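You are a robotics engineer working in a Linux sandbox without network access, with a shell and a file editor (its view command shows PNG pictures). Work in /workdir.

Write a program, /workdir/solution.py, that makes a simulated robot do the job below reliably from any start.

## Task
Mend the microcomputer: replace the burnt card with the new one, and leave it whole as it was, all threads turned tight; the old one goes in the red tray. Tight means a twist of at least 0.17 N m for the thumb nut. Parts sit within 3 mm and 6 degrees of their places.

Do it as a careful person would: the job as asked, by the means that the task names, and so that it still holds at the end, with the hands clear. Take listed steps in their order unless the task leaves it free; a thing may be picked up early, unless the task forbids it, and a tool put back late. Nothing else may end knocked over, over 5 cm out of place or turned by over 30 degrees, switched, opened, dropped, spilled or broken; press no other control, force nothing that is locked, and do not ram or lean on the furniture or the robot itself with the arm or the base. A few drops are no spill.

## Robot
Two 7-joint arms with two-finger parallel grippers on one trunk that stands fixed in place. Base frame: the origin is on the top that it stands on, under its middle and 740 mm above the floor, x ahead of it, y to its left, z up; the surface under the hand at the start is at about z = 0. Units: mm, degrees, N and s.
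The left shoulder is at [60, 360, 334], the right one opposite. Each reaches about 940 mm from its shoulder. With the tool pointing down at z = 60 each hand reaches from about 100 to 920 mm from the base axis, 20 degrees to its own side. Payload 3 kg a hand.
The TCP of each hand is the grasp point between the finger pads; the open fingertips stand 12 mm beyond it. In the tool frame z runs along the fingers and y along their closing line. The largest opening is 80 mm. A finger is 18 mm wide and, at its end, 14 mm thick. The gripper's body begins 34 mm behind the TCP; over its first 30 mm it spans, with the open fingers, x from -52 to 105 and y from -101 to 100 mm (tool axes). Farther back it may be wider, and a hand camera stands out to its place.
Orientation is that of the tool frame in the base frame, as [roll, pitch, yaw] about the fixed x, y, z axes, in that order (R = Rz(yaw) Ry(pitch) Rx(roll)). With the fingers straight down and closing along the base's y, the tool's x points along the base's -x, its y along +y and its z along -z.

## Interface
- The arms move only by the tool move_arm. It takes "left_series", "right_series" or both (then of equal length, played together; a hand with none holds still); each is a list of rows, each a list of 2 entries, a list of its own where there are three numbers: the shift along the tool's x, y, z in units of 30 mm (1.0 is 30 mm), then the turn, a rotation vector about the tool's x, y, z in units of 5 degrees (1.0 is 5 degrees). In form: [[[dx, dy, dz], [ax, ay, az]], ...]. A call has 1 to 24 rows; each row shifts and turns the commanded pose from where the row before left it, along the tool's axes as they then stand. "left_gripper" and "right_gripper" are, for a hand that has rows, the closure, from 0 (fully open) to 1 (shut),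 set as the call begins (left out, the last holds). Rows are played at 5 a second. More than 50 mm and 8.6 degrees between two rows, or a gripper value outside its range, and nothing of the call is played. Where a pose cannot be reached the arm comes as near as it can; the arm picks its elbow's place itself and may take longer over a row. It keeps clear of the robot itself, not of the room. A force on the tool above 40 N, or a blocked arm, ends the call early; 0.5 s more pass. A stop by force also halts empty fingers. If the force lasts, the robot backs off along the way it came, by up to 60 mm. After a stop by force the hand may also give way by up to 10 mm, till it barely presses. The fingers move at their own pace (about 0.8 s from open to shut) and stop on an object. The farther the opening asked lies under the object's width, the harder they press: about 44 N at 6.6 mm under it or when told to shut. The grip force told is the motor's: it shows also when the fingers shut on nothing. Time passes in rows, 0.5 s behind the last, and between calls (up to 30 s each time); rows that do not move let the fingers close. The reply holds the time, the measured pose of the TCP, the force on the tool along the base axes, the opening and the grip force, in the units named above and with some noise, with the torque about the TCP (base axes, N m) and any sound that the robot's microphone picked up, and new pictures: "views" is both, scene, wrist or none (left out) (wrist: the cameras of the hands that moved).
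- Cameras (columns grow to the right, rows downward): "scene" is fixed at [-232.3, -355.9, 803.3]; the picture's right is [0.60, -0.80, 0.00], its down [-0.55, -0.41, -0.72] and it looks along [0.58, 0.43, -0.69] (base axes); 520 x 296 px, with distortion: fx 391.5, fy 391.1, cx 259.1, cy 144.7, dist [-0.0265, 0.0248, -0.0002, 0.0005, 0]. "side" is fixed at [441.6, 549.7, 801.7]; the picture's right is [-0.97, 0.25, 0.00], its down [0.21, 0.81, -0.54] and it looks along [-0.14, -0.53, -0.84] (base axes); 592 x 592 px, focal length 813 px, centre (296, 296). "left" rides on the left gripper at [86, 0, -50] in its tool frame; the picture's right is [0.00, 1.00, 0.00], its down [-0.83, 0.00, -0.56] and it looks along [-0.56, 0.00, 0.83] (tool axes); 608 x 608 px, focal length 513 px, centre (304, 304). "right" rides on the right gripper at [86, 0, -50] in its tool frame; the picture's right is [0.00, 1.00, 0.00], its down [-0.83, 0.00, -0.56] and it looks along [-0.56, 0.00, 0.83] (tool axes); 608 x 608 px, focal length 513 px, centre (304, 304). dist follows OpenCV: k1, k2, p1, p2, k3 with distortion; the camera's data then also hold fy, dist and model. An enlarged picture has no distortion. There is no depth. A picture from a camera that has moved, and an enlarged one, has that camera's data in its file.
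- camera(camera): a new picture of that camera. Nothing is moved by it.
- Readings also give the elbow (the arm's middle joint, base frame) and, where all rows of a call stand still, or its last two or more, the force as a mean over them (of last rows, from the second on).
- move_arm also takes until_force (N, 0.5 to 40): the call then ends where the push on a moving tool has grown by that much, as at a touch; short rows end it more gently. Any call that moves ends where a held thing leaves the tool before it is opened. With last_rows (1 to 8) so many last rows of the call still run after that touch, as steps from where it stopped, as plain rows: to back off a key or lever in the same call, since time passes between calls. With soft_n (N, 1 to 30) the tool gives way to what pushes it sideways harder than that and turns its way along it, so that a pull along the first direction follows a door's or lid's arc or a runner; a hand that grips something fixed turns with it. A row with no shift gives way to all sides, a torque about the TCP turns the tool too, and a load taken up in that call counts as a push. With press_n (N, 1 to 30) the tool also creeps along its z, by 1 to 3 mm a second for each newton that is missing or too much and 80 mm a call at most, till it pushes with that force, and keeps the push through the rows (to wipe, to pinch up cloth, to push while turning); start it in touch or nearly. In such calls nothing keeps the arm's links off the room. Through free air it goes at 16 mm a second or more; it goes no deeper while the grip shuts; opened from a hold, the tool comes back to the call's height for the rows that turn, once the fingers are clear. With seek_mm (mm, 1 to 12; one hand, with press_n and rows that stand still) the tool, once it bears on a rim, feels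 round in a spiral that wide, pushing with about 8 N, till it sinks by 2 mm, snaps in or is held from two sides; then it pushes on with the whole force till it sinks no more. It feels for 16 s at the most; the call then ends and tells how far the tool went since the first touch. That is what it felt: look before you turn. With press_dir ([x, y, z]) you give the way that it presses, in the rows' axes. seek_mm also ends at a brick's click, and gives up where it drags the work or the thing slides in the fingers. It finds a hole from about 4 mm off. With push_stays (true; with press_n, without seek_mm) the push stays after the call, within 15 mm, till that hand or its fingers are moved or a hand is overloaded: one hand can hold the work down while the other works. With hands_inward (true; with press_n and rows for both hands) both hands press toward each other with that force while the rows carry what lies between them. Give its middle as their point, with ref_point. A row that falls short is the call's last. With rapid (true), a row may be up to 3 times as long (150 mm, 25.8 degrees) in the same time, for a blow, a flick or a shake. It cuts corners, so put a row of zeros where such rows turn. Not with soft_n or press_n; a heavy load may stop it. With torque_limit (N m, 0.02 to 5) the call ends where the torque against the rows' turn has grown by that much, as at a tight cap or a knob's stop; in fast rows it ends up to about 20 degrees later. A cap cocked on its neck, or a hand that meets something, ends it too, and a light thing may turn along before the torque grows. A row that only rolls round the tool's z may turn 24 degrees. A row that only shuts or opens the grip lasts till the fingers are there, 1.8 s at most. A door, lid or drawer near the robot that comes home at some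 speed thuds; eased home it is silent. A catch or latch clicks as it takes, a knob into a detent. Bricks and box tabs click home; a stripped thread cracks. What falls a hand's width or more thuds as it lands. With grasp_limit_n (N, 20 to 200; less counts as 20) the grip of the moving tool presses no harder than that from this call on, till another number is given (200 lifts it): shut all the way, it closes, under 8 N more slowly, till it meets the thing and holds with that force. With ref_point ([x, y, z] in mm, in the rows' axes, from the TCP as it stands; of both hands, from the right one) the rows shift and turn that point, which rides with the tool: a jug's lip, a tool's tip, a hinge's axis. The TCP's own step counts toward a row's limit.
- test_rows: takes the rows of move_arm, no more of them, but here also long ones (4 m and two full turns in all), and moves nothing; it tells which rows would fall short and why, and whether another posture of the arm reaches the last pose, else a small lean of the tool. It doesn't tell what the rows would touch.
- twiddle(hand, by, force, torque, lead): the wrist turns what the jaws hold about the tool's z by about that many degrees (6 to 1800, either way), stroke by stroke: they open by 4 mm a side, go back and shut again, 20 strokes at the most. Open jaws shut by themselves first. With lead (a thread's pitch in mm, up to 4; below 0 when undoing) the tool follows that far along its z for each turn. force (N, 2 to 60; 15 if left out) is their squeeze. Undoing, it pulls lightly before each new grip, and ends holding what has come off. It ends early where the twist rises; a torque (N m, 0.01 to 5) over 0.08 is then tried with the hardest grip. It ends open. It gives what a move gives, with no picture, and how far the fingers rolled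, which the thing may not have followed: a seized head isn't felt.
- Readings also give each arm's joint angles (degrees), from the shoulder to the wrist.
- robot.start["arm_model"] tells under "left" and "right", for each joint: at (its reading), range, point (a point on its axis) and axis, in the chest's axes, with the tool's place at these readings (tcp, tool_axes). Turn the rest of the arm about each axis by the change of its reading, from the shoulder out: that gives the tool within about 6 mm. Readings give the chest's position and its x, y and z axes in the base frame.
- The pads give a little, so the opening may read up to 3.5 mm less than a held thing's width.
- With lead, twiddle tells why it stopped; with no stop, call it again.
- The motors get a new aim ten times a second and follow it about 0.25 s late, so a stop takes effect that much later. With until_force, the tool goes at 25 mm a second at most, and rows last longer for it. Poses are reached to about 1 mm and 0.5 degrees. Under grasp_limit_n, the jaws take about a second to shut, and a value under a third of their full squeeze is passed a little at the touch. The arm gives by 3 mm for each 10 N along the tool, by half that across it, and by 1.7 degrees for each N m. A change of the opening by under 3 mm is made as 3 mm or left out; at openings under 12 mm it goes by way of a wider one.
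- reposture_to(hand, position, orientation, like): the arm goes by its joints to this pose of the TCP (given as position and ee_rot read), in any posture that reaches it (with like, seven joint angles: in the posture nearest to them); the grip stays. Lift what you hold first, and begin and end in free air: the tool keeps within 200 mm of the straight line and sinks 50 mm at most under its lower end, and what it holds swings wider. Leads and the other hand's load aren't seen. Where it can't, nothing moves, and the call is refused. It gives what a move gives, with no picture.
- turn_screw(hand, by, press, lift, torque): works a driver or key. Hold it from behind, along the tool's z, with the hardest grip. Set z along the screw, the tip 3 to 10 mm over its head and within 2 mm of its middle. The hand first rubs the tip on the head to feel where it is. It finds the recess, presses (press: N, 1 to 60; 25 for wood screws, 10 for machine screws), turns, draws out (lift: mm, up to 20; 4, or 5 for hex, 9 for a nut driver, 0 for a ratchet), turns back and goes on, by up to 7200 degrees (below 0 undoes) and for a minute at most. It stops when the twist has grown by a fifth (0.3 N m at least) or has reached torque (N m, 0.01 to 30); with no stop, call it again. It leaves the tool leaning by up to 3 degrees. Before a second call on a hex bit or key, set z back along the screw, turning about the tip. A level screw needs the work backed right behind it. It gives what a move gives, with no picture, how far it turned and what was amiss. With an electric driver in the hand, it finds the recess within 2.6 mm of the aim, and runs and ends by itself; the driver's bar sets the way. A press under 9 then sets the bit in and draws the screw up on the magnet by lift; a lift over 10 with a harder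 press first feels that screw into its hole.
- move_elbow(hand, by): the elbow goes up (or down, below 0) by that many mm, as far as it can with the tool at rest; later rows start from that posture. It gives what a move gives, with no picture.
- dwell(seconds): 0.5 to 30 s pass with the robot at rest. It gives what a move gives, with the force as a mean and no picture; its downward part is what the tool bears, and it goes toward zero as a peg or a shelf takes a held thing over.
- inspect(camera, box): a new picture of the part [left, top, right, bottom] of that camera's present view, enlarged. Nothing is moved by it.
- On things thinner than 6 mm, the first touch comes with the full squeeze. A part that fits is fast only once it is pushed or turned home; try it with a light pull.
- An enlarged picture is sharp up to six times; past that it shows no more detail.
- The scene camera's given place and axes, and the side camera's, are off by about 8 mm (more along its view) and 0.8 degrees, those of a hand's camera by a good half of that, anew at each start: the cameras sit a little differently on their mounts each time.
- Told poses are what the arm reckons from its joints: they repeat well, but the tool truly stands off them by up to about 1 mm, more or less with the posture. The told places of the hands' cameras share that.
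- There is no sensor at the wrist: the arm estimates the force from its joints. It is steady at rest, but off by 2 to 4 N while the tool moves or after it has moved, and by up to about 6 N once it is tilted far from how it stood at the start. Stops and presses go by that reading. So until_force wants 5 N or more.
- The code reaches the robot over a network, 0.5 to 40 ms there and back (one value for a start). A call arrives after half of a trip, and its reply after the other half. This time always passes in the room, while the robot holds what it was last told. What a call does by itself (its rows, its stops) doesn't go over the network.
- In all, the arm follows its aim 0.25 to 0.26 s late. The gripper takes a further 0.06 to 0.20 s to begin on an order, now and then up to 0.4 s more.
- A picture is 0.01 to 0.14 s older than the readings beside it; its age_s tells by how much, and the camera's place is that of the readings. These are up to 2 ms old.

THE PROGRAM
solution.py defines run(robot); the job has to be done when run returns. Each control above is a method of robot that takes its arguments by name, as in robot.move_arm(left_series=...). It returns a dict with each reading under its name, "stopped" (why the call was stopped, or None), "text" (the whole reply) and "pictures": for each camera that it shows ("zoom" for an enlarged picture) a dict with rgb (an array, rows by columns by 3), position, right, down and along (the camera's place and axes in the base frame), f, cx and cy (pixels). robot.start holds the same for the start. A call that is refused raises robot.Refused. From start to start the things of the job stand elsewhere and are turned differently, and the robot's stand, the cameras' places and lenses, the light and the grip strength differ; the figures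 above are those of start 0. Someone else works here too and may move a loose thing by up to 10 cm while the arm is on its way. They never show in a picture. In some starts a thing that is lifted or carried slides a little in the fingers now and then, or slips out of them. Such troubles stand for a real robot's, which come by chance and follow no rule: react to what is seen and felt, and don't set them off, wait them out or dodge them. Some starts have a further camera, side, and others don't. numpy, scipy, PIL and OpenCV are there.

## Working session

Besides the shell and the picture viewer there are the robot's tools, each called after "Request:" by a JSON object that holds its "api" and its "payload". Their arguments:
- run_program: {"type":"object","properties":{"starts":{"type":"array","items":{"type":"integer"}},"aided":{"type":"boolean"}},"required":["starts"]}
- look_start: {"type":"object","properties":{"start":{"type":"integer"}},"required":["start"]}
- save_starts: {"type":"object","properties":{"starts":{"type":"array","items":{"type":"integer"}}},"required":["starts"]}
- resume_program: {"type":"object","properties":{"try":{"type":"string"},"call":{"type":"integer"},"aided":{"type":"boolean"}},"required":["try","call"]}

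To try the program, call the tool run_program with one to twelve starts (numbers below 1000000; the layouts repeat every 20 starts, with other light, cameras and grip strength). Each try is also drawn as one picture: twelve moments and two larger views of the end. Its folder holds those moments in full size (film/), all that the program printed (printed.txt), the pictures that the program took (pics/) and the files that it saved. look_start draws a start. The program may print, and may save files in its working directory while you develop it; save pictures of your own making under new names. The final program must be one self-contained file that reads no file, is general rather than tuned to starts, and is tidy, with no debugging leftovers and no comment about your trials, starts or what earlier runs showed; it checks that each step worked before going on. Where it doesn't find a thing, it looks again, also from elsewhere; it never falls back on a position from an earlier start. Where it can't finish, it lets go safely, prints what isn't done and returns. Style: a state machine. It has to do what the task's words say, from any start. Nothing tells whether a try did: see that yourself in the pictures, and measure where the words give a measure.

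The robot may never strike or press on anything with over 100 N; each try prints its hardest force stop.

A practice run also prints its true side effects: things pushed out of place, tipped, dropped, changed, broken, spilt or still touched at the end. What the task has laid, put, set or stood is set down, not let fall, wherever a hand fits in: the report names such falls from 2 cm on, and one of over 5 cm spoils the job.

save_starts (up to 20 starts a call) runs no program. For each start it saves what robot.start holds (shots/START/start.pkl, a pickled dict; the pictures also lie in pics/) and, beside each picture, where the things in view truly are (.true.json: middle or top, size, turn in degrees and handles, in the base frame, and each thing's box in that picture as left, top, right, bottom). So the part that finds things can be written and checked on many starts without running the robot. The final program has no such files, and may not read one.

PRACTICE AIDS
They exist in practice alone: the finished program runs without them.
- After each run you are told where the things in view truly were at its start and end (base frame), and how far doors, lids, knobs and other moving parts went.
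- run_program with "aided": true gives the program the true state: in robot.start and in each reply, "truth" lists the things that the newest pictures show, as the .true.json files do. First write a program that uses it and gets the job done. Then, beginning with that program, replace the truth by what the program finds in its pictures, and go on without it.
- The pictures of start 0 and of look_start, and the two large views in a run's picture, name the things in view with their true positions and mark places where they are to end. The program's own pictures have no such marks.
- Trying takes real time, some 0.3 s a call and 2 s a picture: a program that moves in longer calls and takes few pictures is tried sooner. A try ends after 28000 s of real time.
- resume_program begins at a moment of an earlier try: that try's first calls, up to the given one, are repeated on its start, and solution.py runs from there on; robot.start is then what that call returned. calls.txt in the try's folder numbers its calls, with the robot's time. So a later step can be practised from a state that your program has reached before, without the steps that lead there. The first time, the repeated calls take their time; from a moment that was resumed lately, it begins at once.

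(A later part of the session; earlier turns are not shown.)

```bash
cd /workdir/dev && wc -l *.py && cat build.py && sed -n 1,420p job.py
```

```text
    17 _t.py
   258 arm.py
    54 base.py
    15 build.py
   118 dbg.py
    26 e1.py
    74 e10.py
    24 e2.py
    43 e3.py
    58 e4.py
    83 e5.py
    26 e6.py
   124 e7.py
   161 e8.py
    60 e9.py
     2 ed.py
    26 h_cards.py
    16 h_drop.py
     2 h_n.py
     6 h_short.py
    26 h_t1.py
   784 job.py
    44 kin.py
    70 lib.py
    71 lidvis.py
    23 mont.py
    10 pe.py
     7 pio.py
     8 pm.py
   113 room.py
    14 sm.py
    11 t1.py
    16 t10.py
    11 t2.py
    25 t3.py
    47 t4.py
    12 t5.py
    11 t6.py
    25 t7.py
    16 t8.py
    19 t9.py
   387 things.py
    39 tools.py
   346 vis.py
   282 vis_old.py
  3610 total
import sys,re,pickle,base64,py_compile
a=sys.argv[1:]
parts=open('/workdir/dev/parts').read().split()
src=''.join(open('/workdir/dev/'+f).read() for f in parts)
if a[:1]==['final']:
    src=''.join(l for l in src.splitlines(True) if not l.rstrip().endswith('#dev'))
else:
    src+=open('/workdir/dev/dbg.py').read()
    for x in a:
        if x.endswith('.py'): src+='\n\n'+open(x).read()
        if x.endswith('.bin'):
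            st=pickle.load(open('/workdir/shots/0/start.pkl','rb')); st.pop('pictures',None)
            src+="\nBLOB = %r\n"%base64.b64encode(pickle.dumps((open(x,'rb').read(),st))).decode()
open('/workdir/solution.py','w').write(src)
compile(src,'solution.py','exec'); print(len(src.splitlines()),'lines')


STAND, STANDING_TOP = block((-42, 42), (-24, 24), (-32, -32)), 76.0
STAND_PILLARS = [(0, 0, 44, 22, -66), (-36.5, 0, 3.5, 5, -32), (36.5, 0, 3.5, 5, -32)]
PITCH, THREAD = 1.0, 6.3
LOW_TILTS, PIVOT_TILTS = (-20, 50), (-47, 73)
PRESS_OPENING = 12.0


class Job:
    """The state machine and what it knows of the bench."""
    PATIENCE = 12

    def __init__(self, robot):
        self.robot = robot
        self.left, self.right = Arm(robot, 'left'), Arm(robot, 'right')
        self.arm, self.room, self.stand, self.slot, self.presses = self.left, None, None, None, 0
        self.misses, self.doubts, self.looked_from = [], [], []
        self.cage, self.lid, self.tray = Cage('cage'), Lid('lid'), Tray('red tray')
        self.old, self.new = BurntCard('burnt card'), Card('new card')
        self.nuts = right, left = Nut('right nut', -1), Nut('left nut', 1)
        self.old.twin, self.new.twin, right.twin, left.twin = self.new, self.old, left, right
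        # A nut is turned by the arm from the other side, whose wrist has room to roll there.
        self.usual = {right: self.left, left: self.right, self.lid: self.left, self.old: self.left, self.new: self.right}
        self.states = {
            'survey the bench': (self.survey,),
            'undo the right nut': (self.undo, right),
            'put the right nut aside': (self.park, right),
            'undo the left nut': (self.undo, left),
            'put the left nut aside': (self.park, left),
            'put the lid aside': (self.park, self.lid),
            'pull the burnt card': (self.pull,),
            'lay the burnt card in the tray': (self.scrap,),
            'put the new card in its slot': (self.insert,),
            'press the new card home': (self.seat,),
            'put the lid on': (self.close,),
            'set the right nut on its stud': (self.set_nut, right),
            'tighten the right nut': (self.tighten, right),
            'set the left nut on its stud': (self.set_nut, left),
            'tighten the left nut': (self.tighten, left),
            'take the hands away': (self.withdraw,),
        }

    def run(self, state='survey the bench'):
        """Each state checks its own result. It returns a state to go back to, or None to go on; trouble repeats it."""
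        names, entries = list(self.states), Counter()
        while state:
            entries[state] += 1
            if entries[state] > self.PATIENCE:
                return self.give_up(names[names.index(state):])
            action, *things = self.states[state]
            mark(self, state)  #dev
            try:
                state = action(*things) or (names + [None])[names.index(state) + 1]
            except (Trouble, self.robot.Refused) as trouble:
                print(f'{state}: {trouble}')
                note('TROUBLE', state, trouble)  #dev
                self.back_off()
        print('The microcomputer is mended.')

    def trying(self):
        return suppress(Trouble, self.robot.Refused)

    def back_off(self):
        """Gets the hand free after trouble, and the arm into a good posture."""
        arm = self.arm
        with self.trying():
            if not arm.load and 8 < arm.width < 45:
                arm.open(arm.width + 10)
            if arm.z < 170:
                self.lift() if arm.load else arm.feel(raised(arm.T, 45), 12, 5)
        with self.trying():
            if arm.twisted and self.room:
                arm.raise_elbow()
                for goal in (raised(arm.T, 320 - arm.z), self.over_cage(arm, 320)):
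                    if arm.z < 290:
                        arm.play(arm.rows(arm.path((arm.T, goal), 20), 20), until_force=9)
                if arm.z > 240:
                    arm.swing(self.over_cage(arm, 320))

    def give_up(self, undone):
        arm = self.arm
        with self.trying():
            if arm.load:
                self.put_down()
        with self.trying():
            if arm.load:
                arm.feel(raised(arm.T, -arm.z), 6, 4)
        with self.trying():
            if arm.load:
                self.release()
        with self.trying():
            self.withdraw()
        print('Not done:', '; '.join(undone))

    # Moving about

    def over_cage(self, arm, z, y=0.0):
        """A tool pose above the cage, with the camera on the arm's own side."""
        return self.cage.last @ hand_pose(0, y, z - LID_TOP, 90 * arm.sense)

    def route(self, stops, step):
        """A path from the hand through some poses, raised over whatever stands under it, with its cost."""
        arm = self.arm
        path = np.vstack([arm.T[None]] + [arm.path(ends, step, 3)[1:] for ends in zip([arm.T] + stops, stops)])
        safe = self.room.safe_heights(path, arm.cloud)
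        safe = safe + 10 if arm.load else np.maximum(safe, 150)
        safe = np.minimum(np.maximum.accumulate(safe), np.maximum.accumulate(safe[::-1])[::-1])
        path[:, 2, 3] = np.maximum(path[:, 2, 3], maximum_filter1d(safe, 7, mode='nearest'))
        strain = np.minimum(arm.strain(path), 100)
        return safe.max() + 6 * (strain.max() + strain.mean()) + len(path) / 2, path

    def travel(self, goal, **options):
        """Brings the working hand to a pose: up, across and down. Where room is tight, it turns at a point off the line."""
        arm = self.arm
        step = 25 if arm.load else 35
        routes = [self.route([goal], step)]
        if routes[0][0] > 280:
            points = [point for radius in (70, 140) for point in arc((arm.T + goal)[:3, 3] / 2, radius, count=8).points]
            routes += [self.route([pose(point, arm.T[:3, :3]), pose(point, goal[:3, :3]), goal], step) for point in points]
        note('    routes', np.round([cost for cost, _ in routes])) if len(routes) > 1 else None  #dev
        path = min(routes, key=first)[1]
        arm.rise(path[0, 2, 3], step)
        arm.go_along(path[::3], step, **options)
        arm.raise_elbow()
        if arm.z > goal[2, 3] + 2:
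            arm.descend(goal) if arm.load else arm.go(goal, 20)

    def other(self, arm):
        return self.right if arm is self.left else self.left

    def use(self, arm):
        """Makes this the working arm."""
        if arm is not self.arm:
            self.withdraw()
            self.arm = arm
            arm.swing(arm.round_shoulder(0, 380))
            arm.swing(self.over_cage(arm, 360))
        if arm.mount is None:
            self.calibrate()
        return arm

    def withdraw(self):
        if self.room:
            self.travel(self.over_cage(self.arm, 360))
        self.arm.stand_by()

    # Looking

    def found(self, thing, T):
        """Notes where a thing is, and with it whatever it stands in or carries."""
        thing.T = thing.last = upright(*T[:3, 3], yaw_of(T)) if tilt_of(T) < thing.level else T
        self.room.place(thing.name, carry(T, thing.cloud))
        compare(thing)  #dev
        if thing is self.new and tilt_of(T) < 10 and abs(T[2, 3] - STANDING_TOP) < 8:
            self.stand = upright(*T[:2, 3], STANDING_TOP, yaw_of(T))
            self.room.place('stand', carry(self.stand, STAND))
        if thing is self.cage and self.cage.closed:
            self.found(self.lid, T)
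            for nut in self.nuts:
                if nut.height is not None:
                    self.on_stud(nut, nut.height)

    def stud(self, nut, height):
        """The pose of a nut on its stud, this high above its seat."""
        return self.cage.T @ pose((0, nut.side * STUD_Y, nut.LENGTH + height))

    def on_stud(self, nut, height):
        nut.height = height
        self.found(nut, self.stud(nut, height))

    def spot_cage(self, views):
        """Finds the closed cage roughly, in pictures by a camera that is not calibrated yet."""
        guesses = [guess for view in views for guess in self.lid.guesses([view], None, SEEMING_HEIGHTS)]
        if not guesses:
            raise Trouble('the microcomputer cannot be found')
        T = max(guesses, key=first)[1]
        self.cage.last = upright(*T[:2, 3], LID_TOP, yaw_of(T))

    def calibrate(self):
        """Finds where the working hand's camera truly sits, from three views of the closed lid."""
        arm, views = self.arm, []
        arm.go(self.over_cage(arm, 300))
        self.spot_cage([arm.look()])
        arm.go(self.over_cage(arm, 220))
        middle = arm.heading(arm.T)
        for yaw in (middle - 90 * arm.sense, middle + 90 * arm.sense, middle):
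            arm.roll_to(yaw)
            views.append(arm.look())
        result = calibrate(views, self.cage.last)
        if result is None:
            raise Trouble('the lid is not seen clearly')
        arm.mount, self.cage.T = result
        self.cage.last = self.cage.T
        note('    mount', show(arm.mount))  #dev

    def confirm(self, thing):
        """Checks that a thing is still where it was, and measures it anew. Returns the picture.

        A thing that was doubted in a place and then found there again is merely hidden from here.
        """
        view, before = self.arm.look(), thing.T
        merit, T = thing.measure(view)
        if merit < 0.5:
            if any(distance(before, doubt) < 3 for doubt in self.doubts):
                return view
            self.doubts.append(before)
            thing.lose()
            raise Trouble(f'the {thing.name} is not where it was')
        self.found(thing, T)
        if distance(T, before) > 10:
            raise Trouble(f'the {thing.name} has moved')
        return view

    def see_cage(self, arm, z, y=0.0):
        """Measures the cage, which stands loose, with the arm that is to work on it."""
        self.locate(self.cage)
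        self.travel(self.over_cage(self.use(arm), z, y))
        return self.confirm(self.cage)

    def regard(self):
        """Measures how the load lies in the fingers."""
        arm, thing = self.arm, self.arm.load
        share, hold = thing.fit_in_hand(arm.look(at_load=True), arm.T, arm.hold)
        if share > 0.5:
            arm.hold = hold
        note('    hold', show(arm.hold), 'lean %.1f share %.2f' % (lean_of(arm.hold), share)); compare(thing, arm.T @ arm.hold)  #dev

    def views_of(self, place, height):
        """Pictures of a place from two sides, by an arm that can take them; none if neither can."""
        wanted = np.array([upright(*place, yaw) @ pose(R=turn('y', tilt)) @ hand_pose(64 - 0.45 * height, 0, height)
                           for yaw in range(0, 360, 20) for tilt in (0, -15, 20, 40)])
        for arm in [self.arm] if self.arm.load else [self.arm, self.other(self.arm)]:
            tools = wanted.copy()
            tools[:, 2, 3] = np.maximum(tools[:, 2, 3], self.room.safe_heights(tools, arm.cloud))
            eyes = carry_each(tools, EYE[None])[:, 0]
            sights = (eyes - place) / np.linalg.norm(eyes - place, axis=1)[:, None]
            hidden = self.room.gap(np.linspace(place, eyes, 16, axis=1)[:, 2:], 4) < 0
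            costs = (arm.strain(tools) + (tools - wanted)[:, 2, 3] / 8 + 12 * hidden + 5 * np.arccos(-tools[:, 2, 2].clip(-1, 1))
                     + np.abs(arm.heading(tools) - arm.heading(arm.T)) / 90
                     + 2 * sum(np.linalg.norm(eyes - eye, axis=1) < 40 for eye in self.looked_from))
            chosen = []
            for k in np.argsort(costs)[:np.sum(costs < 22)]:
                if np.all(sights[chosen] @ sights[k] < 0.9) and arm.reaches(tools[k]):
                    chosen.append(k)
                if len(chosen) == 2:
                    self.use(arm)
                    self.looked_from += list(eyes[chosen])
                    return [self.travel(T, opening=None if arm.load else 80) or arm.look() for T in tools[chosen]]
        return []

    def places_to_examine(self, thing):
        """Under its last place; then wherever something like it shows, over wider and wider rings about that."""
        near, tried = thing.middle, []
        yield np.r_[near[:2], min(near[2], self.room.height(near[None], 12) + 15)]
        for radius, count in ((0, 1), (170, 6), (340, 10)):
            places = arc(near * (1, 1, 0), radius, count=count).points
            for place in places[self.room.height(places[:, None], 0) < Room.WALL]:
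                for score, T in thing.candidates(self.views_of(place, 290))[:4]:
                    spot = carry(T, thing.centre)
                    if np.linalg.norm(spot - place) < 220 and all(np.linalg.norm(spot - other) > 25 for other in tried):
                        tried.append(spot)
                        yield spot

    def locate(self, thing):
        """Seeks a thing that is lost. A nut may turn out to have fallen on its stud."""
        if thing.T is not None or thing is self.arm.load:
            return
        self.looked_from, best = [], (0, None)
        for count, place in enumerate(self.places_to_examine(thing)):
            best = max(best, thing.identify(self.views_of(place, 150), place), key=first)
            note('    examine', thing.name, place, round(best[0], 2), show(best[1]))  #dev
            if best[0] > max(1.13 - 0.03 * count, 1):
                break
        if best[0] < 0.95:
            raise Trouble(f'the {thing.name} cannot be found')
        self.found(thing, best[1])
        if thing in self.nuts and thing.bottom > LID_TOP - 5 and tilt_of(thing.T) < 20:
            self.see_cage(self.arm, 200)
            offset = carry(inv(self.stud(thing, 0)), thing.T[:3, 3])
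            if np.hypot(*offset[:2]) < 4 and offset[2] < THREAD + 3:
                self.on_stud(thing, offset[2])

    # Taking and putting

    def able(self, thing, arm, hold):
        """True if this arm can bring a thing to its place, holding it this way round."""
        if thing in (self.lid, self.new):
            goal = self.cage.last if thing is self.lid else self.cage.slot(self.slot)
            yaw = arm.heading(goal @ inv(hold))
            return np.isfinite(arm.strain(hand_pose(*goal[:3, 3], yaw)))
        return arm is self.usual[thing]

    def hindrance(self, thing, arm, hold):
        """0 for a hold in which a thing can go to its place; else a cost for the changes of grip it needs."""
        lean, across = lean_of(hold), abs(hold[1, 2])
        beyond = max(thing.leans[0] - lean, lean - thing.leans[1], 0)
        turning = 30 + beyond / 3 + 30 * (thing is self.new and not self.can_pivot(thing, arm, hold))
        return 30 * (not self.able(thing, arm, hold)) + turning * (beyond > 0) + 90 * across * (across > 0.3)

    def can_pivot(self, thing, arm, hold):
        return thing is self.new and self.able(thing, arm, hold) and PIVOT_TILTS[0] < lean_of(hold) < PIVOT_TILTS[1]

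    def plan_grip(self, thing):
        """The arm and tool pose of the best way to take a thing, and a cost for how little room the fingers have there."""
        tools = np.reshape(thing.grips(thing.T), (-1, 4, 4))
        self.room.remove(thing.name)
        crowding = np.maximum(*(self.room.crowding(drawn_back(tools, back), thing.opening) for back in (0, 25)))
        self.room.place(thing.name, carry(thing.T, thing.cloud))
        tools, costs, options = tools[crowding < 100], crowding[crowding < 100], []
        for T, pillars in ((self.cage.last, self.cage.pillars), (self.stand, STAND_PILLARS)):
            costs = costs + (0 if T is None else 3 * rubbing(inv(T) @ tools, thing.opening, pillars))
        for tight, T in zip(costs, tools):
            hold = inv(T) @ thing.T
            aside = carry(inv(hold), (0, 0, thing.depth))[1]
            cost = tight + 0.15 * abs(lean_of(hold)) + 30 * abs(hold[1, 2]) + 2 * abs(aside) + 12 * self.missed(T, 15, 12)
            options += [(cost + arm.strain(T) + 8 * (arm is not self.usual[thing]) + self.hindrance(thing, arm, hold), arm, T, tight)
                        for arm in (self.left, self.right)]
        for cost, arm, T, tight in sorted(options, key=first):
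            if arm.reaches(T) and arm.reaches(drawn_back(T, 45)):
                note('    grip', arm.hand, round(cost, 1), 'tight', round(tight), show(T))  #dev
                return arm, T, tight
        return None, None, np.inf

    def missed(self, T, shift, angle):
        """How often the hand has failed at a pose about like this one."""
        return sum(distance(T, miss) < shift and angle_between(T, miss) < angle for miss in self.misses)

    def plan_drag(self, thing):
        """The arm and the tool poses for drawing a thing along the bench to where it can be gripped; None for both if none."""
        room, flat = self.room, thing.laid_flat(thing.T)
        room.remove(thing.name)
        ways, costs = room.ways_out(carry(flat, thing.cloud))
        grips = (ways[:, -1:] @ np.array(thing.grips(flat))[::5]).reshape(-1, 4, 4)
        ease = room.crowding(grips, thing.opening) + np.minimum(self.left.strain(grips), self.right.strain(grips))
        costs += np.minimum(ease.reshape(len(ways), -1).min(1), 120)
        tools = np.array([drawn_back(hand_pose(*pad + (4 + abs(tilt) / 4) * UP, yaw, tilt), FINGERTIP)
                          for pad in carry(thing.T, thing.pads) for yaw in range(0, 360, 10) for tilt in (0, -20, 20, 35, 50)])
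        tools = tools[room.crowding(tools, PRESS_OPENING) < 100]
        awkward = 30 * (1 + tools[:, 2, 2]) + [8 * self.missed(T, 12, 180) for T in tools]
        options = []
        for k in np.argsort(costs)[:60]:
            paths = (ways[k, ::3, None] @ tools).reshape(-1, 4, 4)
            crowding = room.crowding(paths, PRESS_OPENING).reshape(5, -1).max(0)
            for arm in (self.left, self.right):
                total = costs[k] + awkward + crowding + arm.strain(paths).reshape(5, -1).max(0) + 3 * (arm is not self.arm)
                options += [(total[j], arm, ways[k] @ tools[j]) for j in np.argsort(total)[:4] if total[j] < 260 and crowding[j] < 100]
        room.place(thing.name, carry(thing.T, thing.cloud))
        for cost, arm, path in sorted(options, key=first):
            if abs(arm.heading(path[-1]) - arm.heading(path[0])) < 90 and arm.reaches(path[0]) and arm.reaches(path[-1]):
                note('    drag', arm.hand, round(cost, 1), show(path[0]), show(path[-1]))  #dev
                return arm, path
        return None, None

    def drag(self, thing):
        """Presses the fingertips on a thing and draws it out into the open. False if there is no way to."""
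        arm, path = self.plan_drag(thing)
        if arm is None:
            return False
        self.use(arm)
        self.travel(raised(path[0], 45), opening=PRESS_OPENING)
        self.misses.append(path[0])
        thing.lose()
        if not arm.feel(raised(path[0], 8), 7, 5) and not arm.feel(raised(path[0], -14), 5, 1.2):
            raise Trouble(f'the fingers missed the {thing.name}')
        way = path @ inv(path[0])
        arm.play(arm.rows(way @ arm.T, 2.5), press_n=5, press_dir=(-arm.T[2, :3]).tolist())
        thing.lose(way[-1] @ thing.laid_flat(thing.last))
        arm.go(raised(arm.T, 45), 15)
        return True

    def lies_loose(self, thing):
        """True unless a thing is in or on the cage, or is a card that stands in its stand."""
        outside = np.any(np.abs(carry(inv(self.cage.last) @ thing.T, thing.cloud.mean(0))[:2]) > (44, 80))
        return outside and (tilt_of(thing.T) > 12 or not isinstance(thing, Card))

    def take(self, thing):
        """Grips and lifts a thing. Where the hand has no room, or keeps missing it, it is drawn elsewhere first."""
        for drags in range(4):
            self.locate(thing)
            arm, grip, tight = self.plan_grip(thing)
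            easy = arm and tight + 30 * self.missed(grip, 25, 180) < 55
            if easy or drags == 3 or not self.lies_loose(thing) or not self.drag(thing):
                break
        if arm is None:
            raise Trouble(f'there is no way to take the {thing.name}')
        self.use(arm)
        self.travel(drawn_back(grip, 45), opening=thing.opening)
        before = thing.middle
        self.confirm(thing)
        grip = pose(thing.middle - before) @ grip
        self.grasp(thing, min(thing.grips(thing.T), key=lambda T: angle_between(T, grip) + distance(T, grip), default=grip))
        self.lift()

    def grasp(self, thing, grip):
        arm = self.arm
        arm.go(drawn_back(grip, 35), 10)
        touched = arm.feel(drawn_back(grip, 6), 9, 5) or arm.feel(grip, 6, 1.5)
        missed = distance(arm.T, grip) > 6
        if touched:
            arm.go(drawn_back(arm.T, 2))
        if missed or not arm.shut(thing):
            thing.lose()
            self.misses.append(grip)
            raise Trouble(f'the fingers missed the {thing.name}')
        self.hold(thing)

    def hold(self, thing):
        self.arm.load, self.arm.hold = thing, thing.squared(inv(self.arm.T) @ thing.T)
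        self.room.remove(thing.name)
        if thing is self.lid:
            self.cage.closed = False

    def lift(self, pull=None):
        """Lifts the load clear of its seat. A card that stands askew is first set straight, so that it does not bind."""
        arm, thing = self.arm, self.arm.load
        T = arm.T @ arm.hold
        if isinstance(thing, Card) and 3 < tilt_of(T) < 25:
            straight = upright(*carry(T, (0, 0, -55)), yaw_of(T)) @ pose((0, 0, 55))
            arm.feel(straight @ inv(arm.hold), 10)
```

```bash
cd /workdir/dev && sed -n 420,790p job.py
```

```text
            arm.feel(straight @ inv(arm.hold), 10)
        start = arm.T
        if arm.feel(raised(start, thing.lift), pull or thing.pull, 2.5) or arm.force[2] < -11:
            self.misses.append(start)
            if arm.feel(raised(start, -3), 11, 2):
                self.release(steady=False)
            raise Trouble(f'the {thing.name} is caught')
        self.regard()

    def lower(self, goal):
        """Lowers the load till it touches; that has to be at about the goal's height."""
        arm = self.arm
        if arm.feel(raised(goal, 10), 9, 5):
            raise Trouble(f'something was in the way of the {arm.load.name}')
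        arm.feel(raised(goal, -8), 5, 1.2)

    def release(self, steady=True):
        """Lets the load go and draws the hand back. Unless it stands steady, it has to be sought afterwards."""
        arm, thing = self.arm, self.arm.load
        self.found(thing, arm.T @ arm.hold)
        if not steady:
            thing.lose()
        arm.open(thing.opening)
        arm.go(drawn_back(arm.T, 45), 15)

    def resting(self, tilt):
        """The tool pose over the origin, at this tilt, in which the hand or its load just touches the bench."""
        tool = hand_pose(0, 0, 0, 0, tilt)
        return raised(tool, -carry(tool, self.arm.cloud)[:, 2].min())

    def touch_bench(self, tool, *next_uses):
        """Sets the load on a free spot that also suits the first of the next uses (arm, tool pose) that it can."""
        arm, thing = self.arm, self.arm.load
        footprint = carry(tool @ arm.hold, thing.cloud)
        spots = (self.room.free_spot([(arm, raised(tool, 4)), use], footprint, thing.opening) for use in next_uses)
        spot = next((spot for spot in spots if spot is not None), None)
        note('    spot', show(spot))  #dev
        if spot is None:
            raise Trouble(f'there is no room for the {thing.name}')
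        self.room.place('doubtful spot', carry(spot, footprint) * (1, 1, 0))
        self.travel(raised(spot @ tool, 30))
        self.lower(spot @ tool)
        self.room.remove('doubtful spot')

    def put_down(self):
        """Puts the load on the bench, as nearly at rest as the hand allows, where it can be taken in a better grip."""
        arm, thing, lean = self.arm, self.arm.load, lean_of(self.arm.hold)
        wanted = min((wrap(lean + rest) for rest in thing.rests), key=lambda tilt: abs(tilt - 15))
        tilt = np.clip(wanted, *LOW_TILTS)
        again = hand_pose(0, 0, 18, 0, np.clip(wrap(tilt - lean), *LOW_TILTS))
        taker = arm if self.able(thing, arm, arm.hold) else self.other(arm)
        self.touch_bench(self.resting(tilt), (taker, again), (arm, again), (arm, raised(self.resting(tilt), 4)))
        self.release(steady=abs(wanted - tilt) < 5 and tilt_of(arm.T @ arm.hold) < 15)
        if thing.T is not None:
            self.confirm(thing)

    def pivot(self):
        """Stands the card on the bench and, gripping it lightly, swings the hand about its tab till it is in line."""
        arm, card, lean = self.arm, self.arm.load, lean_of(self.arm.hold)
        hinge = carry(arm.hold, (0, 0, -5))
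        swung = pose(hinge) @ pose(R=turn('y', -lean)) @ pose(-hinge)
        self.touch_bench(self.resting(lean), (arm, self.resting(lean) @ swung))
        count = int(np.ceil(abs(lean) / 12))
        for _ in range(count):
            arm.play([STILL] + [[[0, 0, 0], [0, -lean / count / 20, 0]]] * 4, 0, grasp_limit_n=20,
                     ref_point=hinge.tolist(), press_n=8, press_dir=(-arm.T[2, :3]).tolist())
        arm.hold = inv(swung) @ arm.hold
        arm.shut(card)
        arm.go(raised(arm.T, 20), 5)
        self.regard()

    def fetch(self, thing):
        """Gets a thing into a hand that can bring it to its place; if need be, by way of the bench."""
        for _ in range(6):
            if self.arm.load is not thing:
                self.take(thing)
            arm = self.arm
            if not self.hindrance(thing, arm, arm.hold):
                return arm
            if self.can_pivot(thing, arm, arm.hold):
                self.pivot()
            else:
                self.put_down()
        raise Trouble(f'the {thing.name} cannot be got into a good grip')

    def aim(self, thing):
        """Measures the load once more, over its place."""
        self.regard()
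        if self.hindrance(thing, self.arm, self.arm.hold):
            raise Trouble(f'the {thing.name} has turned in the fingers')

    # The states

    def survey(self):
        arm, views = self.left, []
        for either in (self.left, self.right):
            either.rise(400)
        self.right.stand_by()
        for x, y in ((410, 450), (470, 60), (270, 160), (270, -110)):
            arm.swing(hand_pose(x, y, 430, 0, 34))
            views.append(arm.look())
        self.spot_cage(views)
        arm.swing(self.over_cage(arm, 360))
        self.calibrate()
        for view in views:
            view.T = view.told @ arm.mount
        self.room = Room(views, [self.left.shoulder, self.right.shoulder], self.cage.T[:2, 3])
        self.found(self.cage, self.cage.T)
        for thing, z in ((self.tray, 0), (self.new, STANDING_TOP)):
            guesses = [(score - tilt_of(T) / 300 - distance(T, self.cage.T) / 1500, T) for k in range(len(views))
                       for score, T in thing.guesses(views[k:] + views[:k], None, [z + thing.centre[2]])]
            score, T = max(guesses, key=first, default=(0, None))
            note('    survey', thing.name, round(score, 2), show(T))  #dev
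            if score > 0.3:
                self.found(thing, upright(*carry(T, thing.centre)[:2], z, yaw_of(T)))
            thing.lose(thing.T if score > 0.3 else self.cage.T)

    def grip_on_stud(self, nut, yaw):
        """Takes a fresh grip on a nut that sits on its stud, at this yaw of the wrist."""
        arm = self.arm
        arm.roll_to(yaw, opening=nut.opening - 3)
        grip = nut.grip(nut.T, hand_pose(0, 0, 0, yaw)[:3, :3])
        if arm.z > grip[2, 3] + 10:
            arm.go(raised(grip, 20), 10)
            touched = arm.feel(grip, 8, 4)
        else:
            touched = arm.go(grip)
        if touched or not arm.shut(nut):
            nut.lose()
            raise Trouble(f'the fingers missed the {nut.name}')

    def undo(self, nut):
        if nut.height is None:
            return
        arm = self.usual[nut]
        self.see_cage(arm, 165, nut.side * STUD_Y)
        low, high = arm.roll_range(nut.middle)
        for _ in range(14):
            self.grip_on_stud(nut, low)
            if arm.roll_to(high):
                raise Trouble(f'the {nut.name} does not turn')
            self.on_stud(nut, min(nut.height + PITCH * (high - low) / 360, THREAD))
            before = arm.z
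            if nut.height > THREAD / 2 and not arm.feel(raised(arm.T, 6), 5, 1):
                nut.T, nut.height = raised(nut.T, arm.z - before), None
                self.hold(nut)
                return self.lift()
            arm.open(nut.opening - 3)
        raise Trouble(f'the {nut.name} does not come off')

    def park(self, thing):
        """Puts a thing down, upright and with room about it. One that has fallen like that may stay."""
        if self.arm.load is not thing:
            self.locate(thing)
            if thing in self.nuts and thing.height is not None:
                return f'undo the {thing.name}'
            self.room.remove(thing.name)
            clear = self.room.height(carry(thing.T, thing.cloud), 8) < 1
            arm, grip, _ = self.plan_grip(thing)
            if clear and arm and tilt_of(thing.T) < thing.level and not self.hindrance(thing, arm, inv(grip) @ thing.T):
                return None
            self.take(thing)
        self.put_down()
        return f'put the {thing.name} aside'

    def plan_lay(self, arm, hold):
        """The cost and tool pose for holding the burnt card as flat as the room allows, its low edge in the tray."""
        tools = np.array([self.tray.T @ hand_pose(0, 0, 0, yaw, tilt) for tilt in range(-25, 56, 5) for yaw in range(0, 360, 10)])
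        cards, costs = tools @ hold, []
        for tool, card in zip(tools, cards):
            down = -card[:2, 2] / (np.linalg.norm(card[:2, 2]) + 1e-6)
            tool[:2, 3] += self.tray.T[:2, 3] - carry(card, (0, 0, -70))[:2] + 35 * down
            tool[2, 3] += Tray.FLOOR - carry(tool @ hold, self.old.cloud)[:, 2].min()
            steep = abs(90 - tilt_of(card))
            costs.append(max(steep, 30) + 100 * (steep > 68) + 0.2 * abs(wrap(yaw_of(tool) - yaw_of(self.tray.T), 90)))
        costs = costs + arm.strain(tools) + self.room.crowding(tools, self.old.opening) + [25 * self.missed(T, 25, 20) for T in tools]
        return next(((costs[k], tools[k]) for k in np.argsort(costs) if costs[k] < 125 and arm.reaches(tools[k])), (np.inf, None))

    def pull(self):
        card = self.old
        if self.slot is not None and (card.T is None or self.arm.load):
            return
        self.use(self.left)
        self.locate(self.tray)
        view = self.see_cage(self.left, 165)
        yellow = painted([view], np.array([self.cage.slot(y) for y in Cage.SLOTS]), Card.paint[:1])
        note('    slots', yellow)  #dev
        if yellow.max() < 0.15:
            raise Trouble('none of the cards is like the new one')
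        self.slot = Cage.SLOTS[yellow.argmax()]
        self.found(card, self.cage.slot(self.slot))
        grips = [self.slot_grip(card, self.left, tilt) for tilt in (0, -15, 25)]
        costs = [self.plan_lay(self.left, inv(grip) @ card.T)[0] for grip in grips]
        note('    lays', np.array(costs))  #dev
        self.grasp_in_slot(card, grips[np.argmin(np.add(costs, (0, 12, 12)))])
        self.cage.filled = [y for y in Cage.SLOTS if y != self.slot]
        self.lift(pull=20)

    def slot_grip(self, card, arm, tilt):
        like = card.T @ hand_pose(0, 0, 0, 90 * arm.sense, tilt)
        return min(card.grips(card.T), key=lambda T: angle_between(T, like))

    def grasp_in_slot(self, card, grip):
        self.arm.go(drawn_back(grip, 45), opening=card.opening)
        self.grasp(card, grip)

    def scrap(self):
        card, tray = self.old, self.tray
        self.locate(tray)
        if self.arm.load is not card:
            self.locate(card)
            offset = carry(inv(tray.T) @ card.T, (0, 0, -35))
            if np.abs(offset[:2]).max() < 30 and offset[2] < 22:
                return None
            self.take(card)
        goal = self.plan_lay(self.arm, self.arm.hold)[1]
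        note('    lay', show(goal))  #dev
        if goal is None:
            self.put_down()
            raise Trouble('the tray cannot be reached in this grip')
        self.travel(raised(goal, 45))
        before = tray.T
        self.confirm(tray)
        self.misses.append(goal)
        self.lower(pose(tray.T[:3, 3] - before[:3, 3]) @ goal)
        self.release(steady=False)
        return 'lay the burnt card in the tray'

    def in_slot(self, T):
        """True if a card at this pose stands in the slot's guides."""
        offset = inv(self.cage.slot(self.slot)) @ T
        return np.all(np.abs(offset[:3, 3]) < (3, 5, 6)) and angle_between(offset, pose()) < 6

    def insert(self):
        card = self.new
        if not self.arm.load:
            self.use(self.right)
            self.locate(card)
        self.locate(self.cage)
        if not self.arm.load and self.in_slot(card.T):
            return
        arm = self.fetch(card)
        self.travel(raised(self.cage.slot(self.slot), 90) @ inv(arm.hold))
        self.confirm(self.cage)
        arm.descend(raised(self.cage.slot(self.slot), 50) @ inv(arm.hold))
        self.aim(card)
        self.confirm(self.cage)
        goal = self.cage.slot(self.slot) @ inv(arm.hold)
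        arm.settle(raised(goal, 42))
        arm.feel(raised(goal, -3), 8, 2)
        if arm.z > goal[2, 3] + 5:
            raise Trouble('the new card does not go into its slot')

    def seat(self):
        """The card is home when it has snapped in, or stands as low as the others after being pressed twice."""
        card = self.new
        self.locate(self.cage)
        self.locate(card)
        if not self.in_slot(self.arm.T @ self.arm.hold if self.arm.load else card.T):
            return 'put the new card in its slot'
        if not self.arm.load:
            self.see_cage(self.right, 165)
            self.found(card, self.cage.slot(self.slot))
            self.grasp_in_slot(card, self.slot_grip(card, self.right, 0))
        arm = self.arm
        arm.play([STILL] * 10, press_n=28, press_dir=(-arm.T[2, :3]).tolist())
        snapped, self.presses = 'snap' in arm.reply['text'], self.presses + 1
        arm.play(arm.rows([arm.T, raised(arm.T, 9)], 3))
        self.release()
        view = self.see_cage(arm, 165)
        T, share = fit([view], Model(card.solids[:1]), self.cage.slot(self.slot), (2, 0.3, 3, 0, 2, 0), (12, 6, 3, 2))
        note('    seated', snapped, show(inv(self.cage.slot(self.slot)) @ T), share); compare(card, T)  #dev
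        if not snapped and (self.presses < 2 or T[2, 3] > self.cage.slot(self.slot)[2, 3] + 1.5):
            raise Trouble('the new card has not snapped in')
        self.cage.filled = Cage.SLOTS

    def lid_is_on(self):
        return distance(self.lid.T, self.cage.last) < 3.5 and angle_between(self.lid.T, self.cage.last) < 2

    def close(self):
        lid = self.lid
        if self.arm.load is not lid:
            self.locate(lid)
            if self.lid_is_on():
                self.cage.closed = True
                return self.found(self.cage, upright(*lid.T[:2, 3], LID_TOP, yaw_of(lid.T)))
            if lid.bottom < LID_TOP / 2:
                self.see_cage(self.plan_grip(lid)[0] or self.arm, 165)
        arm = self.fetch(lid)
        self.travel(raised(self.cage.last, 30) @ inv(arm.hold))
        self.aim(lid)
        goal = self.cage.last @ inv(arm.hold)
        arm.settle(raised(goal, 16))
        if not arm.ease_on(raised(goal, -6), 7, 1.5, within=8):
            self.put_down()
            raise Trouble('the lid does not go over the studs')
        self.release()
        self.confirm(lid)
        return 'put the lid on'

    def nut_over_stud(self, nut, height):
        """The tool pose that holds a nut upright, with its foot over the stud, this high above its seat."""
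        arm = self.arm
        tool = self.over_cage(arm, 0) @ pose(R=turn('y', lean_of(arm.hold)))
        foot = (0, 0, -nut.LENGTH)
        return pose(carry(self.stud(nut, height), foot) - carry(tool @ arm.hold, foot)) @ tool

    def set_nut(self, nut):
        self.locate(self.cage)
        self.locate(nut)
        if nut.height is not None:
            return
        arm = self.fetch(nut)
        self.travel(self.nut_over_stud(nut, 30))
        self.confirm(self.cage)
        self.aim(nut)
        seat = self.nut_over_stud(nut, 0)
        arm.settle(raised(seat, 14))
        if not arm.ease_on(raised(seat, 2), 5, 1, within=THREAD):
            raise Trouble(f'the {nut.name} does not go over its stud')
        self.release()
        self.on_stud(nut, THREAD)

    def gauge(self, nut):
        """Measures how far a nut on its stud stands above its seat."""
        T, share = fit([self.arm.look()], nut.model_at(nut.T), nut.T, (0.7, 0.7, 2, 0, 0, 0), (12, 6, 3, 2))
        note('    height', show(T), round(share, 2)); compare(nut, T)  #dev
        if share > 0.5:
            self.on_stud(nut, nut.height + T[2, 3] - nut.T[2, 3])

    def tighten(self, nut):
        """Runs the nut down in long strokes, pressing till the thread has caught, and then pulls it tight."""
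        again = f'set the {nut.name} on its stud'
        if nut.height is None:
            return again
        arm = self.usual[nut]
        self.see_cage(arm, 165, nut.side * STUD_Y)
        low, high = arm.roll_range(nut.middle)
        stalls = 0
        for _ in range(20):
            self.grip_on_stud(nut, high)
            press = {'press_n': 5} if nut.height > THREAD - 1.2 else {}
            stopped = arm.roll_to(low, torque_limit=0.3, **press)
            self.on_stud(nut, nut.height - PITCH * (high - arm.heading(arm.T)) / 360)
            arm.open(nut.opening - 3)
            self.gauge(nut)
            stalls = stalls + 1 if stopped or nut.height > THREAD - 1.2 else 0
            if stalls > 4 or (stopped and nut.height < 1.5):
                break
        if nut.height > 1.5:
            self.undo(nut)
            return again
        self.grip_on_stud(nut, (low + high) / 2)
        for _ in range(2):
            arm.read(self.robot.twiddle(hand=arm.hand, by=720, force=15, torque=0.3, lead=PITCH))
            if 'rose to the torque' not in arm.reply['text']:
                raise Trouble(f'the {nut.name} is not tight yet')
        self.see_cage(arm, 165, nut.side * STUD_Y)
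        return None


def run(robot):
    robot = Counted(robot)  #dev
    return develop(robot, Job)  #dev
    Job(robot).run()
```

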